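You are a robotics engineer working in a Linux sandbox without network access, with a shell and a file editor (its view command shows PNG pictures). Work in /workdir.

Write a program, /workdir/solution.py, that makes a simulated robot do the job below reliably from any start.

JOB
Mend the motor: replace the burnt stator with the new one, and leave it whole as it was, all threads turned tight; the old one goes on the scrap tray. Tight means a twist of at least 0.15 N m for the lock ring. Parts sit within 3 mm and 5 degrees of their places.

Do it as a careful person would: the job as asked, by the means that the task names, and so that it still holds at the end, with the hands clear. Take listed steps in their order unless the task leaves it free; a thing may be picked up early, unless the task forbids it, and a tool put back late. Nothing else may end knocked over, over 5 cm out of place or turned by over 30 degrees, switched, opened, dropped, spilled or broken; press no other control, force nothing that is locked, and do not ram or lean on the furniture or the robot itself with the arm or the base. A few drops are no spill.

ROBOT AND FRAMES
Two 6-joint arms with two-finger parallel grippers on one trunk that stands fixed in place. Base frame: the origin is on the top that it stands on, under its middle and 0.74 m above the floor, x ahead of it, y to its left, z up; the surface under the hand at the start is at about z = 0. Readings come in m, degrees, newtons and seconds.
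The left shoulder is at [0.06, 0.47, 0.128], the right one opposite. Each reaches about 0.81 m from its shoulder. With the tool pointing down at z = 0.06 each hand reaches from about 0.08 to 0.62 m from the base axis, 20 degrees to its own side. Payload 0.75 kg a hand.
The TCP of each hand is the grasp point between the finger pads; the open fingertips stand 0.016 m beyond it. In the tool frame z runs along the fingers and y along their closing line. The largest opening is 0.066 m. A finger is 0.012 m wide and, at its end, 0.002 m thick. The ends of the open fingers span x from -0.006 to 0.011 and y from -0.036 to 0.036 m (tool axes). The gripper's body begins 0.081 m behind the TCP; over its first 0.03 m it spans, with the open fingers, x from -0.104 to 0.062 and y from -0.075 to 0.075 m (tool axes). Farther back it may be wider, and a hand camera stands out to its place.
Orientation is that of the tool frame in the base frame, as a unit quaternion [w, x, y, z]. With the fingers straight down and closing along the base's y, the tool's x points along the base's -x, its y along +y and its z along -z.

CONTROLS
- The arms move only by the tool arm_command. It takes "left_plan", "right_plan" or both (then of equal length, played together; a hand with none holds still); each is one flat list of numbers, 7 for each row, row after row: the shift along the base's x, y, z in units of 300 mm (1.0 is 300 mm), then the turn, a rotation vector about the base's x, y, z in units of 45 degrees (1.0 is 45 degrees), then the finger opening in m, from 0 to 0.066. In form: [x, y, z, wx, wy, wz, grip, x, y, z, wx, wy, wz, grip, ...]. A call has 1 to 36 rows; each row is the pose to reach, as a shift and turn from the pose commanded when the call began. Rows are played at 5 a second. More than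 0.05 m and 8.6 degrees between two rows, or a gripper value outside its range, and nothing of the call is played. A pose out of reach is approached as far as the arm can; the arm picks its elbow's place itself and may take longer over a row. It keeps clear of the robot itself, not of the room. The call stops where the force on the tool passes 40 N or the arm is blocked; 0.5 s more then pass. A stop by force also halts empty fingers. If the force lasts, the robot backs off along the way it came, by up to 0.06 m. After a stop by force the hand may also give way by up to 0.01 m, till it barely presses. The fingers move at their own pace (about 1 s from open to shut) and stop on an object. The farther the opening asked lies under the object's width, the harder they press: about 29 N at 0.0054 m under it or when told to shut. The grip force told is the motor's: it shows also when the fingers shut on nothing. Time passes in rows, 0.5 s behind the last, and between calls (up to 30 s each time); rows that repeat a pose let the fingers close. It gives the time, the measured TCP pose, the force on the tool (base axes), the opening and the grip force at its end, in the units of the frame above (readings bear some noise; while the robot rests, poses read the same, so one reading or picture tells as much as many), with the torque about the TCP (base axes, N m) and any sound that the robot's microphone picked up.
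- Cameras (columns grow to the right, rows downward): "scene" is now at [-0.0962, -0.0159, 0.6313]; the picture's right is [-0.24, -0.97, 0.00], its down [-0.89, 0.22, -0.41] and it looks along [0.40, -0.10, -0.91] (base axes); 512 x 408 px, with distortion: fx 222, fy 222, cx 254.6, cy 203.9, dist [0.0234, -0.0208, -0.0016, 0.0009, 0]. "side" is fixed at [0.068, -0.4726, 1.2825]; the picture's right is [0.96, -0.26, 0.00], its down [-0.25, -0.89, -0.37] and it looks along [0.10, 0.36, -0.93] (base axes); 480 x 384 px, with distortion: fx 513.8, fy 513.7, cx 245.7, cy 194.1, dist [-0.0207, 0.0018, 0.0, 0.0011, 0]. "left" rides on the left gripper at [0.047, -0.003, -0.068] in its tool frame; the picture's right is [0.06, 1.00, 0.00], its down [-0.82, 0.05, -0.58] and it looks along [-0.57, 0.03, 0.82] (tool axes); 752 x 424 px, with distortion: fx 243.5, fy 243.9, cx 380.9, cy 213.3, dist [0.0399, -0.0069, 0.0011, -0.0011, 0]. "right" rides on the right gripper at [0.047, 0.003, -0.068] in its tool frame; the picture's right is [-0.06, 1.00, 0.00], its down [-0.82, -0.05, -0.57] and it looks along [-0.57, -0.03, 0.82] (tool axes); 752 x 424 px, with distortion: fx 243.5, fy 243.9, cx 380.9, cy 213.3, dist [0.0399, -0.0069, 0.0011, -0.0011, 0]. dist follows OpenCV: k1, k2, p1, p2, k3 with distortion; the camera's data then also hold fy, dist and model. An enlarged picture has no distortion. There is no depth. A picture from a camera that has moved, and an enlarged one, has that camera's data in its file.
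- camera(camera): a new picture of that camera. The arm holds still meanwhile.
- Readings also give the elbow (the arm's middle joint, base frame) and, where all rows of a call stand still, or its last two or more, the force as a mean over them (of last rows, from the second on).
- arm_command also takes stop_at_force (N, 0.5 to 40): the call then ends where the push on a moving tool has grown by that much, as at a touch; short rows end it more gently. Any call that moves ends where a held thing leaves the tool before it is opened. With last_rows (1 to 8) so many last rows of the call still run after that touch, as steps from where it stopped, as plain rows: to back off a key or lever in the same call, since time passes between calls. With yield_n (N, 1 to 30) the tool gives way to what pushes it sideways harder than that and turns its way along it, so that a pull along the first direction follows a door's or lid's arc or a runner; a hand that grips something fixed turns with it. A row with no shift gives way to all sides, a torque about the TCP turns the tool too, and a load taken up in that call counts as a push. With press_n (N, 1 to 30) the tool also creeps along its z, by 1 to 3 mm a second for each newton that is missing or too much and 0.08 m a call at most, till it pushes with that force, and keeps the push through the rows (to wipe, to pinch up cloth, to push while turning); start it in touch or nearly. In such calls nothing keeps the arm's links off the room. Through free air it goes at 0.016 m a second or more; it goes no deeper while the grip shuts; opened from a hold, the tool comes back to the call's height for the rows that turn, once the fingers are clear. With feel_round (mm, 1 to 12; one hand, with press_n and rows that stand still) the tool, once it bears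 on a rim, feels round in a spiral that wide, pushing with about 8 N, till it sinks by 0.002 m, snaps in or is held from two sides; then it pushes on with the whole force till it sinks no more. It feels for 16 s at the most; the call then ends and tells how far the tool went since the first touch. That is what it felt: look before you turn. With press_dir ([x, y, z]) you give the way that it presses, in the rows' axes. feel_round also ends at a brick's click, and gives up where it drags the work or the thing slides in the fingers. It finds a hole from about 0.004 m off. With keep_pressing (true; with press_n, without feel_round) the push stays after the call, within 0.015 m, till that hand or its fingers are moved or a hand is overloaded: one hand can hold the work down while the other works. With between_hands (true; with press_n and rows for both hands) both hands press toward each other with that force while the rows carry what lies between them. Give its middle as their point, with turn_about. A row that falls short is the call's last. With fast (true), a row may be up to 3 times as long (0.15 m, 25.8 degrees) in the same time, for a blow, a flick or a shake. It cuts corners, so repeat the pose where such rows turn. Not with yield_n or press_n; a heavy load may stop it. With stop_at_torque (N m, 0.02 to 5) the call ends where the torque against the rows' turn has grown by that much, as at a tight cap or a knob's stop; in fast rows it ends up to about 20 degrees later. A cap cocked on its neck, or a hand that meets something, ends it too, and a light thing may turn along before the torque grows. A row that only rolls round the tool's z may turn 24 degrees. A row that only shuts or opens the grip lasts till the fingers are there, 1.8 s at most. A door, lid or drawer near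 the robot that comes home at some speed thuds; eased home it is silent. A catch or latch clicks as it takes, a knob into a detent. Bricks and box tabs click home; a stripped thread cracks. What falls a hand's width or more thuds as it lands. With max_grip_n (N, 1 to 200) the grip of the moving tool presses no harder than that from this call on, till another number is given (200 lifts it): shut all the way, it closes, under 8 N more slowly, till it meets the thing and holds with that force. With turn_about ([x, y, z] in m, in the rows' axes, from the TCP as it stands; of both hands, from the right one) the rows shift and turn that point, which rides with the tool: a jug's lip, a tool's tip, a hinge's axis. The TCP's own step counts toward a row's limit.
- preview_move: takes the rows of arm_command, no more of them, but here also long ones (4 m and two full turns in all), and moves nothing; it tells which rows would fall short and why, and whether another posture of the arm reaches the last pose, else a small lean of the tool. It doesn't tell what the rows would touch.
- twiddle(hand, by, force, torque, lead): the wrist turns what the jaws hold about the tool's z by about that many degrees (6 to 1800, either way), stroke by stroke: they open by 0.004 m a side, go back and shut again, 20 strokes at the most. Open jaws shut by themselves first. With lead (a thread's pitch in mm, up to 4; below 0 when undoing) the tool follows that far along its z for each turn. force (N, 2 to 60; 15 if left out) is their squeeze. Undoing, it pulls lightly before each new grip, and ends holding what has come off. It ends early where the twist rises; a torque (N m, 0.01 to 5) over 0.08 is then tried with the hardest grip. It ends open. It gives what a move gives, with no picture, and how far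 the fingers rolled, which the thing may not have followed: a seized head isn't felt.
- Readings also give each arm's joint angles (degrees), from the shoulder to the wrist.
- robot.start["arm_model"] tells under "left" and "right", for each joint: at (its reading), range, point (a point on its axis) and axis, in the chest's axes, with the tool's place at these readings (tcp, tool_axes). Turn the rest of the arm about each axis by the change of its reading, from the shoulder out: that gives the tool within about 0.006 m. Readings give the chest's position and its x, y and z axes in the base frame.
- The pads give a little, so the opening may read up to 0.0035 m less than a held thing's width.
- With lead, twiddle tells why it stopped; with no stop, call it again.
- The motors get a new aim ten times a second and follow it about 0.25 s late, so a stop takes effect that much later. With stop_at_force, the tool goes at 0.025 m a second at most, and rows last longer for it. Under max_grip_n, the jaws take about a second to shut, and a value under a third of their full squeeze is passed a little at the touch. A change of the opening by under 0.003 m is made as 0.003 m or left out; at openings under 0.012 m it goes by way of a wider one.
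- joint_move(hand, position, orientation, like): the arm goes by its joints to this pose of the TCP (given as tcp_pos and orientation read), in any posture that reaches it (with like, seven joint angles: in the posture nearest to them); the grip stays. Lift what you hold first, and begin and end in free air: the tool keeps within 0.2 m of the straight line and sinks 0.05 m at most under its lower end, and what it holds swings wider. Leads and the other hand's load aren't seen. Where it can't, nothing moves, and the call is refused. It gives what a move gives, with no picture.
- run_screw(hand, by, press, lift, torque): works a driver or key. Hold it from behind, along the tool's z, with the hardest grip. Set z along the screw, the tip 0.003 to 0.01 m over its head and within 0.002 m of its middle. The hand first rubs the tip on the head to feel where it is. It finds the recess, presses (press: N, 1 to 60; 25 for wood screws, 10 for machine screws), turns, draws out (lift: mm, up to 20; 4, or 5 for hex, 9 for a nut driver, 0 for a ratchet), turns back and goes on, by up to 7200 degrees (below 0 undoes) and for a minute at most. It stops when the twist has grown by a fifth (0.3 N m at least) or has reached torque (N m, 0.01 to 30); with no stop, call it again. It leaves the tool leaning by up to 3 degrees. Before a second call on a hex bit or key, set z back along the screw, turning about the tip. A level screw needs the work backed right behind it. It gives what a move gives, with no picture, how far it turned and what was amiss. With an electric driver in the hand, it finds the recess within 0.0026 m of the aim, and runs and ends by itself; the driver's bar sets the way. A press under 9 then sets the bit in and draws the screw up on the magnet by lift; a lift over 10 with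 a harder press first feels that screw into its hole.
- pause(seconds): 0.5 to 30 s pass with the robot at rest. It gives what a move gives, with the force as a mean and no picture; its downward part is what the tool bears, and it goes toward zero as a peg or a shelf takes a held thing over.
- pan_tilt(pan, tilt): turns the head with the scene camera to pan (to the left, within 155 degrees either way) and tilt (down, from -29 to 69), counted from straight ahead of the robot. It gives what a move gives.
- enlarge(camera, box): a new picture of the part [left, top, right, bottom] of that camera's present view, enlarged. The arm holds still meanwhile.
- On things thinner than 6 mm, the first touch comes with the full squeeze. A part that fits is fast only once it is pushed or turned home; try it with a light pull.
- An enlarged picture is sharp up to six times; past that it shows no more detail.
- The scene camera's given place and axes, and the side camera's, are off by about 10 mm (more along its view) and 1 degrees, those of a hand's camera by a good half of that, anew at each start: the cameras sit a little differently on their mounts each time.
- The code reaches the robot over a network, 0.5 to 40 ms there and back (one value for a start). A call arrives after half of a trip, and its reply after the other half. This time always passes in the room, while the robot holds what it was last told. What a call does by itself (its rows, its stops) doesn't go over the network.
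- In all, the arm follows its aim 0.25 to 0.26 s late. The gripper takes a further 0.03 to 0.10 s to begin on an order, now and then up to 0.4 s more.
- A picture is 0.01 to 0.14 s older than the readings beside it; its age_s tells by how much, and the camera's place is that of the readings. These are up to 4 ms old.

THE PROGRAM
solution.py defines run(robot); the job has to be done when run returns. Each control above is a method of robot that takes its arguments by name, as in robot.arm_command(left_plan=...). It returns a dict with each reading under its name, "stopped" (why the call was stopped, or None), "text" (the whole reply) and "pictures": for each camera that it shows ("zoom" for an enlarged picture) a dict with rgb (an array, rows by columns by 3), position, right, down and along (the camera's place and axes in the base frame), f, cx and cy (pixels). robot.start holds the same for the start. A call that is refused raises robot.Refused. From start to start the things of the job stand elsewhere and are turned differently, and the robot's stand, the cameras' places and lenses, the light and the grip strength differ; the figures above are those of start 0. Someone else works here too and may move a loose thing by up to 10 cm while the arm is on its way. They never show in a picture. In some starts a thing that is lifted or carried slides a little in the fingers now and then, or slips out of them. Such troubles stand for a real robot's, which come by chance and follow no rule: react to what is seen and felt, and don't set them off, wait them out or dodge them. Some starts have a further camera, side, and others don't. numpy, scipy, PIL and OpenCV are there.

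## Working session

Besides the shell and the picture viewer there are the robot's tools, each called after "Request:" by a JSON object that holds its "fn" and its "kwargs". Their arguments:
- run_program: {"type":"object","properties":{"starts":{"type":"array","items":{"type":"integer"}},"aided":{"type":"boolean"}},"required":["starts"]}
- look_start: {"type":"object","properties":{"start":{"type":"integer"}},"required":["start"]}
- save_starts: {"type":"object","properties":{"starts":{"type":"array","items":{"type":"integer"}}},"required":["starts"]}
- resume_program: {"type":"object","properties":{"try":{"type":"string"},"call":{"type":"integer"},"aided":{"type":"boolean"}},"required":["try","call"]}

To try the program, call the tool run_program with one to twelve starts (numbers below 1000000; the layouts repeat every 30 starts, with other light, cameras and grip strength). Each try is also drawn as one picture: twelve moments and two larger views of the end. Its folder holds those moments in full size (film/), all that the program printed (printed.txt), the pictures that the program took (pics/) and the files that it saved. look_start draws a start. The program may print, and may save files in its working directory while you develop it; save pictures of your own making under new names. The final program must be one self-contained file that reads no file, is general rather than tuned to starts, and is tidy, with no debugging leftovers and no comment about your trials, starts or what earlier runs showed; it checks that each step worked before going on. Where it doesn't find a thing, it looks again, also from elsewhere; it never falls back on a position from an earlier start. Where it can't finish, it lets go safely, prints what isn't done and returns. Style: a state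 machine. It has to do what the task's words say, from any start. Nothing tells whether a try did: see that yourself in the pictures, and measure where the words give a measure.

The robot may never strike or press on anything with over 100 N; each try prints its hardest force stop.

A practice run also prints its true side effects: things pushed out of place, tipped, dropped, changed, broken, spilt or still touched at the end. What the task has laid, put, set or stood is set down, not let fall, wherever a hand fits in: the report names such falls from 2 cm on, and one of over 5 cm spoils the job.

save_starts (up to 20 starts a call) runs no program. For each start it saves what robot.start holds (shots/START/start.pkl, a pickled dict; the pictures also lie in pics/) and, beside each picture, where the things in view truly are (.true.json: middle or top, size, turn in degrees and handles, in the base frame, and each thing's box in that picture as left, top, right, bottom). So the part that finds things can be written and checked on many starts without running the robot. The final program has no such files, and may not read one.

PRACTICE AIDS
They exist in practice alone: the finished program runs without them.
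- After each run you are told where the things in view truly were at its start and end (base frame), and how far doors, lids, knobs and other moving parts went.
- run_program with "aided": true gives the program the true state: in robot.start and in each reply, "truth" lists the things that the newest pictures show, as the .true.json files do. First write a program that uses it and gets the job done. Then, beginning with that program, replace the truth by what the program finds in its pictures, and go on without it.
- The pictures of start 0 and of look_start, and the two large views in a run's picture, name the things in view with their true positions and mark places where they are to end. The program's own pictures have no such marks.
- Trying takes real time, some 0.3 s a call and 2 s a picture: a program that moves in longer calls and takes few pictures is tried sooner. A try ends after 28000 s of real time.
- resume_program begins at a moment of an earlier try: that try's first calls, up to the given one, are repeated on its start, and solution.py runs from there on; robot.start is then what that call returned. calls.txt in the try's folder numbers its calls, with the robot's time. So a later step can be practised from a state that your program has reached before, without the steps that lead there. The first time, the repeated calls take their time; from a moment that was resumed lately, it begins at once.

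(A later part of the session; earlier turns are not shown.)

View /workdir/v/a.png

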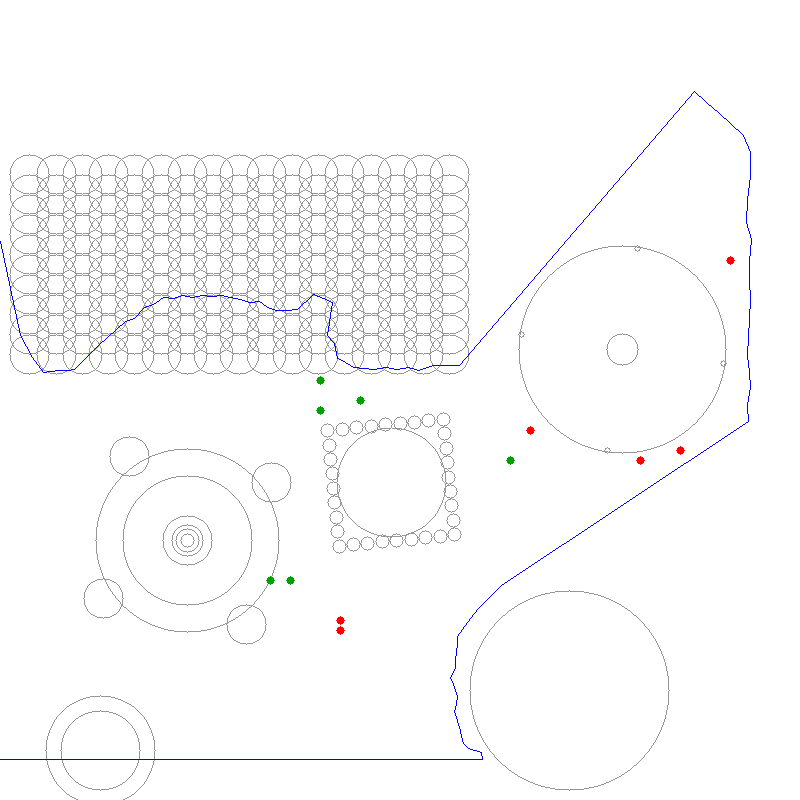

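```bash
cd /workdir && wc -l src/*.py && cat src/j_job.py
```

```text
   77 src/a_geom.py
   91 src/b_view.py
  221 src/c_fit.py
   44 src/d_fingers.py
   46 src/e_kin.py
  253 src/f_arm.py
  370 src/g_things.py
  215 src/h_room.py
  153 src/i_sight.py
  508 src/j_job.py
 1978 total


# ---------------------------------------------------------------- what the hands can do

HOVER = 0.05
WHOLE_TABLE = np.array([0.3, 0.0, 0.0]), (0.36, 0.6)


class Worker:
    def __init__(self, robot):
        self.robot, self.head = robot, Head(robot)
        self.arms = self.left, self.right = Arm(robot, "left"), Arm(robot, "right")
        self.room = Room([arm.chain.shoulder for arm in self.arms])
        self.sight, self.busy = Sight(self.room), set(self.arms)

    def travel(self, arm, goal):
        """Goes straight up, over whatever is in the way, and straight down to a goal. The other arm makes room."""
        for other in self.busy - {arm}:
            self.rest(other)
        self.busy.add(arm)
        self.fly(arm, goal)

    def fly(self, arm, goal):
        way = self.room.way(arm, arm.pose(), goal, arm.held, arm.hold)[1]
        for leg in ([arm.pose(), way[0]], way, [way[-1], goal]):
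            if np.abs(leg[-1] - leg[0]).max() > 0.002:
                arm.follow([pose for a, b in zip(leg, leg[1:]) for pose in arm.line(a, b, 0.025)])

    def rest(self, arm):
        """Takes a hand to straight ahead of its shoulder, where it is out of the way and hides nothing."""
        if arm in self.busy:
            place = arm.chain.shoulder * (1, 1, 0) + (0.31, 0, max(0.25, arm.tip()[2] * (not arm.anchored)))
            level = turn(EZ, -yaw_of(arm.pose())) @ frame(arm.pose()[:3, :3]) if arm.held else DOWN
            self.fly(arm, shift(*place) @ level @ shift(*-TIP))
            self.busy.remove(arm)

    def nearer_arm(self, place):
        return min(self.arms, key=lambda arm: np.linalg.norm(place - arm.chain.shoulder))

    def view_pose(self, arm, place, height, aback=0.0):
        """A pose from which the hand's camera sees a place, as near over it as the arm reaches with ease."""
        way = heading(place - arm.chain.shoulder)
        poses = [hand_pose(place * (1, 1, 0) + height * EZ + ahead * EX - back * toward(way), way, tilt)
                 for ahead in (0, 0.04, 0.08, 0.12) for back in aback + np.array([0, 0.04, 0.08, 0.12, 0.16, -0.04, -0.08])
                 for tilt in (0, 10, 20)]
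        return max(poses, key=lambda pose: min(arm.reach(pose), 0.02))

    def overview(self, pan=0):
        for arm in self.arms:
            self.rest(arm)
        self.robot.pan_tilt(pan=pan, tilt=58)
        return self.head.look()

    def find(self, thing):
        """Searches for a thing: where it last was, with the head, then all over the table with the hands' cameras."""
        if thing.pose is not None and self.back_on_stand(thing):
            return
        last = WHOLE_TABLE[0] if thing.pose is None else thing.place * (1, 1, 0)
        for least in (thing.sure, GOOD):
            if any(self.scan(thing, place, least) for place in self.likely_places(thing, last)):
                return
        raise Trouble(f"the {thing.name} isn't seen anywhere")

    def likely_places(self, thing, last):
        yield last
        for pan in (0, 20, -20):
            if self.sight.search(self.head, self.overview(pan), thing, *WHOLE_TABLE):
                yield thing.place
        places = [np.array([x, y, 0.0]) for y in (0.0, 0.2, 0.42, -0.2, -0.42) for x in (0.15, 0.33) if x > abs(y) / 2]
        yield from sorted(places, key=lambda place: np.linalg.norm(place - last))

    def scan(self, thing, place, least):
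        """Looks for a thing on the table round a place, with the nearer hand's camera. Tells whether it is there."""
        arm = self.nearer_arm(place)
        if self.room.stand.pose is not None and thing is not self.room.stand:
            self.anchor(arm)
        self.travel(arm, self.view_pose(arm, place, 0.2, 0.04))
        return bool(self.sight.search(arm, arm.look(), thing, place * (1, 1, 0), (0.2, 0.2), least=least))

    def back_on_stand(self, part):
        """Looks whether a part that was lost over the stand has fallen onto it."""
        room, arm = self.room, self.nearer_arm(part.place)
        if part not in room.parts or np.hypot(*(part.place - room.stand.place)[:2]) > 0.15:
            return False
        seat = shift(*room.seat(part)[:3, 3]) @ turn(EZ, part.yaw)
        self.anchor(arm)
        self.travel(arm, self.view_pose(arm, room.stand.place, part.seat + part.grip + HOVER))
        views = self.sight.stand(arm, apply(seat, part.detail))
        lost, part.pose = part.pose, seat
        if not self.sight.seated(arm, part, views, part.proof):
            part.pose = lost
        return part.pose is not lost

    def calibrate(self, arm):
        """Measures how a hand's camera sits, turning the hand till the fingers stand out against the table."""
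        self.rest(arm)
        self.busy.add(arm)
        fits, place = [], arm.tip()
        for yaw in (60, 100, 20):
            arm.move(hand_pose(place, -np.sign(place[1]) * yaw))
            fits.append(self.sight.fingers(arm))
            if fits[-1].share() > 0.9:
                break
        fit = max(fits, key=Fit.share)
        if fit.share() < 0.7:
            raise Trouble(f"the {arm.name} camera doesn't make out its fingers")
        arm.tool_in_camera = fit.pose

    def anchor(self, arm):
        """Calibrates an arm on the stand before its first work."""
        if not arm.anchored:
            self.travel(arm, self.view_pose(arm, self.room.stand.place, 0.21, 0.04))
            self.sight.stand(arm)

    def examine(self, arm, part):
        """Measures where a part is from close by. Tells whether it was seen."""
        if not self.room.on_stand(part):
            return self.sight.locate(arm, part)
        return self.sight.seated(arm, part, self.sight.stand(arm, apply(part.pose, part.detail)))

    def holder(self, part):
        return next((arm for arm in self.arms if arm.held is part), None)

    def take(self, part, then=None):
        """Grips a part where it is now, and pulls it clear if that is on the stand. Gives the arm that has it."""
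        for _ in range(4):
            arm = self.holder(part)
            if not arm:
                arm = self.room.best_arm(self.arms, part, then)
                self.grip(arm, part, self.approach(arm, part, then))
            if self.room.on_stand(part):
                arm.move(raised(arm.pose(), part.entry + 0.008 - part.place[2]), 0.004)
            slant = lean(DOWN @ arm.hold)
            if slant < SLANT:
                return arm
            (self.put_by if slant < 45 else self.lay_clear if arm.span > part.width else self.stand_up)(arm)
        raise Trouble(f"the {part.name} can't be taken squarely")

    def approach(self, arm, part, then=None):
        """Brings the open hand over a part, following it if it has been moved. Gives the grasp to take it by."""
        self.anchor(arm)
        arm.set_grip(OPEN)
        for _ in range(4):
            grasp = self.room.best_grasp(arm, part, then)[1]
            planned = grasp.tool(part.pose)
            self.travel(arm, raised(planned, HOVER))
            if self.room.on_stand(part):
                self.sight.note_turn(arm, self.sight.stand(arm), part)
            elif not (lean(part.pose) > 5 and self.sight.locate(arm, part)
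                      or self.sight.search(arm, arm.look(), part, part.place, (0.13, 0.13), 2)):
                raise Lost(part)
            change = difference(grasp.tool(part.pose), planned)
            if np.linalg.norm(change[:3]) < 0.02 and np.linalg.norm(change[3:]) < np.radians(16):
                return grasp
        raise Trouble(f"the {part.name} doesn't stay in one place")

    def grip(self, arm, part, grasp):
        """From over a part: looks once more, brings the fingers round it and shuts them."""
        arm.span = grasp.width
        arm.set_grip(arm.span + SPARE)
        arm.move(raised(grasp.tool(part.pose), part.top - part.grip + 0.008), 0.015)
        yaw = part.yaw
        if not self.examine(arm, part) and not self.room.on_stand(part):
            raise Lost(part)
        all_round = part.repeat <= 30 and not part.lies
        target = grasp.tool(part.pose @ turn(EZ, (yaw - part.yaw) * all_round))
        if not self.room.on_stand(part):
            part.missed.append(target)
        arm.move(target, 0.008)
        arm.settle(target)
        if np.linalg.norm(arm.miss(target)[:3]) > 0.004:
            raise Trouble(f"the fingers don't get round the {part.name}")
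        arm.set_grip(0.0)
        if not arm.holds():
            raise Lost(part, f"isn't between the fingers, which shut to {arm.opening / MM:.0f} mm")
        arm.held, arm.hold, part.missed = part, inv(arm.pose()) @ part.pose, []

    def release(self, arm, height):
        """Opens the fingers a little and draws the hand up."""
        part, arm.held = arm.held, None
        part.pose = upright(part.pose)
        arm.set_grip(arm.span + SPARE)
        arm.move(raised(arm.pose(), height), 0.008)

    def lower(self, arm):
        """Lowers the held part till something bears it, and lets go."""
        part = arm.held
        if not arm.feel(-1, 3.0, part.place[2] + 0.025):
            raise Trouble(f"nothing bears the {part.name} where it was to stand")
        arm.relax()
        self.release(arm, part.top - part.grip + 0.015)

    def set_down(self, arm, pose):
        """From over a pose: sets the held part down there and checks that it stands."""
        part = arm.held
        self.sight.hold(arm)
        arm.move(raised(pose, 0.012) @ inv(arm.hold), 0.01)
        self.lower(arm)
        if not self.sight.locate(arm, part):
            raise Lost(part)

    def free_place(self, arm, hold, stance=np.eye(4)):
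        pose = self.room.parking(arm, arm.held, hold, stance)[1]
        if pose is None:
            raise Trouble(f"there is no room on the table for the {arm.held.name}")
        return pose

    def put_by(self, arm):
        pose = self.free_place(arm, arm.hold)
        self.room.shunned.append(pose[:3, 3])
        self.travel(arm, raised(pose, MARGIN) @ inv(arm.hold))
        self.set_down(arm, pose)
        self.room.shunned.pop()

    def stand_up(self, arm):
        """Sets a part that was taken lying down with a leaning hand, so that it tips onto its underside."""
        hold = arm.held.hold(90, -90 * np.sign(arm.hold[0, 2]))
        self.leave(arm, self.free_place(arm, hold), hold)

    def lay_clear(self, arm):
        """Lays the rotor, taken lying by its bell, where there is room to take it by its nut."""
        stance = shift(0, 0, 0.029) @ turn(EX, arm.held.repose)
        self.leave(arm, self.free_place(arm, arm.hold, stance), arm.hold)

    def leave(self, arm, pose, hold):
        part = arm.held
        self.travel(arm, raised(pose, MARGIN) @ inv(hold))
        self.lower(arm)
        part.pose = pose

    def put_on_tray(self, arm):
        tray = self.room.scrap
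        for _ in range(4):
            place = tray.place
            self.travel(arm, self.view_pose(arm, place, 0.13, 0.03))
            if not self.sight.search(arm, arm.look(), tray, place, (0.13, 0.13), 2):
                raise Lost(tray)
            if np.linalg.norm(tray.place - place) < 0.025:
                pose = self.room.best_drop(arm, arm.held, arm.hold)[1]
                self.travel(arm, raised(pose, HOVER + 0.01) @ inv(arm.hold))
                return self.set_down(arm, pose)
        raise Trouble("the scrap tray doesn't stay in one place")

    def mount(self, arm):
        """Puts the held part on the stand, pushes it as far as it goes and lets go."""
        part, stand = arm.held, self.room.stand
        seat = inv(stand.pose) @ self.room.best_seat(arm, part, arm.hold)[1]

        def at(height):
            return raised(stand.pose @ seat, height - part.seat) @ inv(arm.hold)

        def look():
            detail = np.concatenate([apply(pose, part.detail) for pose in (part.pose, stand.pose @ seat)])
            self.sight.stand(arm, detail)

        for _ in range(3):
            self.travel(arm, at(part.seat + part.lift))
            look()
            if np.hypot(*(part.place - stand.place)[:2]) < 0.015:
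                break
        arm.move(at(part.seat + part.lift))
        for _ in range(4):
            arm.move(at(part.entry + 0.01), 0.01)
            look()
            arm.settle(at(part.entry + 0.007), arm.hold[:3, 3], within=0.001, height=0.003, tries=3)
            look()
            if self.enter(arm, at(part.entry)):
                break
            arm.move(raised(arm.pose(), 0.008), 0.004)
        else:
            raise Trouble(f"the {part.name} doesn't find its way onto the stand")
        arm.feel(-1, part.push, part.entry - part.seat + 0.05)
        arm.relax()
        if not self.room.on_stand(part):
            raise Trouble(f"the {part.name} has slipped off the stand's axis")
        self.release(arm, part.top - part.grip + 0.012)
        if part.snaps and not arm.snapped:
            raise Trouble(f"the {part.name} wasn't heard to snap home")

    def enter(self, arm, target):
        """Lowers the held part past the stand's entry, steering it all the way. Tells whether it went in."""
        part, blocked = arm.held, 0
        for _ in range(24):
            miss = arm.miss(target, arm.hold[:3, 3])
            if miss[2] > 0.004:
                return True
            height, drop = part.place[2], blocked % 2 == 0 and np.hypot(*miss[:2]) < 0.0008 + 0.3 * max(-miss[2], 0)
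            arm.steer(target, arm.hold[:3, 3], 0.002 * drop)
            blocked = blocked + 1 if height - part.place[2] < 0.0005 and (drop or blocked % 2) else 0
            if blocked > 8:
                break
        return False

    def check_seat(self, arm, part, height):
        """Looks whether a part sits on the stand, no higher than it should."""
        part.pose[:2, 3] = self.room.stand.place[:2]
        if not (self.room.on_stand(part) and self.examine(arm, part)):
            raise Lost(part)
        if part.place[2] > height + 0.0013:
            raise Trouble(f"the {part.name} sits {(part.place[2] - height) / MM:.1f} mm too high")

    def grip_ring(self, arm, roll):
        """Takes a fresh grip on the ring on the stand, with the wrist rolled for a stroke."""
        ring = self.room.ring
        self.grip(arm, ring, ring.grasp(heading(ring.place - arm.chain.shoulder) + roll - ring.yaw))

    def twist(self, arm, start, angles, lean_on):
        """Turns the hand from its pose at the grip about the thread, following the pitch and leaning along it."""
        axis = shift(*self.room.stand.place)
        way = arm.solve([axis @ turn(EZ, angle) @ inv(axis) @ raised(start, Ring.pitch * angle / 360 + lean_on)
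                         for angle in angles])
        arm.play(way, onward=True)
        return np.hypot(*(arm.held.place - self.room.stand.place)[:2])

    def unscrew(self, arm):
        """Turns the ring, stroke by stroke, till a light pull lifts it off."""
        ring = self.room.ring
        self.approach(arm, ring)
        for _ in range(8):
            self.grip_ring(arm, -150)
            start, last = arm.pose(), ring.place[2] > ring.thread_start - 0.001
            for angles in np.split(np.arange(7.5, 301, 7.5), 4):
                if self.twist(arm, start, angles, 0.001) > 0.004:
                    break
            if last:
                arm.feel(1, 5.0, 0.008)
            if ring.place[2] > ring.thread_start + 0.003:
                return
            self.release(arm, 0.008)
        raise Trouble("the lock ring doesn't come off its thread")

    def screw_tight(self, arm):
        """Runs the ring down and goes on till the twist, less the wrist's own friction, is well above tight."""
        ring = self.room.ring
        self.approach(arm, ring)
        start, readings = arm.pose(), []
        for step in range(1, 6):
            arm.play(arm.solve([start @ turn(EZ, 3 * step)]) * 2, onward=step > 1)
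            readings.append(arm.torque[2])
        friction, twists = np.mean(readings[1:]), [0.0, 0.0]
        for _ in range(9):
            self.grip_ring(arm, 150)
            start, angle, slow = arm.pose(), 0, 0
            while angle < 300 and slow < 16 and sorted(twists)[-2] < 0.24:
                step = 3 if slow else 10
                off = self.twist(arm, start, [-angle - step / 2, -angle - step], -0.0015)
                angle += step
                twists.append(arm.torque[2] - friction)
                slow = slow + 1 if max(twists[-7 if slow else -1:]) > 0.13 else 0
                if off > 0.0035:
                    break
            self.release(arm, 0.008)
            if sorted(twists)[-2] >= 0.24 or sum(twist > 0.19 for twist in twists) >= 8:
                return
        raise Trouble(f"the lock ring took a twist of only {sorted(twists)[-2]:.2f} N m")


# ---------------------------------------------------------------- the job, as a state machine

class State(enum.Enum):
    SURVEY = "find the things"
    GUARD_OFF = "take the guard off"
    ROTOR_OFF = "pull the rotor off"
    RING_OFF = "unscrew the lock ring"
    SCRAP_STATOR = "put the burnt stator on the scrap tray"
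    FIT_STATOR = "fit the new stator"
    RING_ON = "put the lock ring on"
    TIGHTEN = "turn the lock ring tight"
    ROTOR_ON = "push the rotor on"
    GUARD_ON = "push the guard on"
    WITHDRAW = "take the hands away"
    RECOVER = "get back to a safe pose"
    LET_GO = "let go"
    END = "end"


STEPS = list(State)[:list(State).index(State.RECOVER)]
FOLLOWING = {**dict(zip(STEPS, STEPS[1:])), State.WITHDRAW: State.END, State.LET_GO: State.END}
ATTEMPTS = 6


class Job(Worker):
    """Each state has the method of its name, which starts from wherever things are and checks its own result."""

    def __init__(self, robot):
        super().__init__(robot)
        self.state = self.step = State.SURVEY
        self.trouble, self.attempts = None, 0

    def advance(self):
        """Carries out the present state and goes over to the next."""
        try:
            getattr(self, self.state.name.lower())()
        except (Trouble, self.robot.Refused) as trouble:
            print(f"Trying to {self.state.value}: {trouble}.")
            self.trouble, self.attempts = trouble, self.attempts + 1
            self.state = State.RECOVER if self.attempts < ATTEMPTS else self.abandon()
        else:
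            if self.state is self.step:
                self.step, self.attempts = FOLLOWING[self.step], 0
            self.state = self.step

    def abandon(self):
        """Gives up the present step and those after it. Gives the state to go on in."""
        if self.step is State.LET_GO:
            return State.END
        print("Not done: " + "; ".join(step.value for step in STEPS[STEPS.index(self.step):]) + ".")
        self.step, self.attempts = State.LET_GO, 0
        return State.RECOVER

    def survey(self):
        room, head = self.room, self.head
        for arm in self.arms:
            self.calibrate(arm)
        view = self.overview()
        fit = self.sight.search(head, view, room.stand, *WHOLE_TABLE)
        if fit:
            head.error = inv(head.told) @ room.stand.pose @ inv(fit.pose)
        else:
            self.find(room.stand)
            view = self.overview()
        for part in (room.guard, room.rotor, room.ring, room.old):
            part.pose = room.seat(part)
        self.sight.note_turn(head, [view], room.rotor)
        room.rotor.home_yaw = room.rotor.yaw - room.stand.yaw
        for thing in (room.scrap, room.new):
            if not self.sight.search(head, view, thing, *WHOLE_TABLE):
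                self.find(thing)
                view = self.overview()
            room.leaflet.pose = find_leaflet(view, head.camera(), room.obstacles(room.leaflet, robot=False))[1]
        room.spares.pose = shift(*room.new.place * (1, 1, 0))
        room.table = table_outline(view, head.camera(), room.obstacles(room.leaflet, robot=False))

    def guard_off(self):
        self.put_by(self.take(self.room.guard))

    def rotor_off(self):
        self.put_by(self.take(self.room.rotor))

    def ring_off(self):
        ring = self.room.ring
        if self.room.on_stand(ring) and not self.holder(ring):
            self.unscrew(self.nearer_arm(ring.place))
        self.put_by(self.take(ring))

    def scrap_stator(self):
        self.put_on_tray(self.take(self.room.old, self.room.best_drop))

    def refit(self, part, height):
        arm = self.take(part, self.room.best_seat)
        self.mount(arm)
        self.check_seat(arm, part, height)

    def fit_stator(self):
        self.refit(self.room.new, NewStator.seat)

    def ring_on(self):
        self.refit(self.room.ring, Ring.thread_start)

    def tighten(self):
        arm = self.nearer_arm(self.room.stand.place)
        self.screw_tight(arm)
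        self.check_seat(arm, self.room.ring, Ring.seat)

    def rotor_on(self):
        self.refit(self.room.rotor, Rotor.seat)

    def guard_on(self):
        self.refit(self.room.guard, Guard.seat)

    def withdraw(self):
        for arm in self.arms:
            self.rest(arm)

    def recover(self):
        """Frees the hands from what they may be caught on, and finds again what was lost."""
        lost = [self.trouble.thing] if isinstance(self.trouble, Lost) else []
        for arm in self.busy:
            arm.read(self.robot.pause(seconds=1.0))
            part = arm.held
            if part and not arm.holds():
                arm.held, part.pose = None, upright(raised(part.pose, -part.place[2]))
                lost.append(part)
            if arm.held and self.room.on_stand(part):
                arm.relax()
                self.release(arm, 0.03)
            else:
                if not arm.held:
                    arm.set_grip(min(OPEN, max(arm.opening + 0.012, 0.035)))
                arm.move(raised(arm.pose(), 0.03 * (arm.tip()[2] < 0.2)), 0.01)
                if not arm.held:
                    arm.set_grip(OPEN)
        if self.step is not State.LET_GO:
            for thing in lost:
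                self.find(thing)

    def let_go(self):
        """Sets down what the hands hold: at a free place or, if that keeps failing, right where it is."""
        for arm in self.arms:
            if arm.held:
                (self.put_by if self.attempts < ATTEMPTS / 2 else self.lower)(arm)
        self.withdraw()


def run(robot):
    job = Job(robot)
    while job.state is not State.END:
        job.advance()
```

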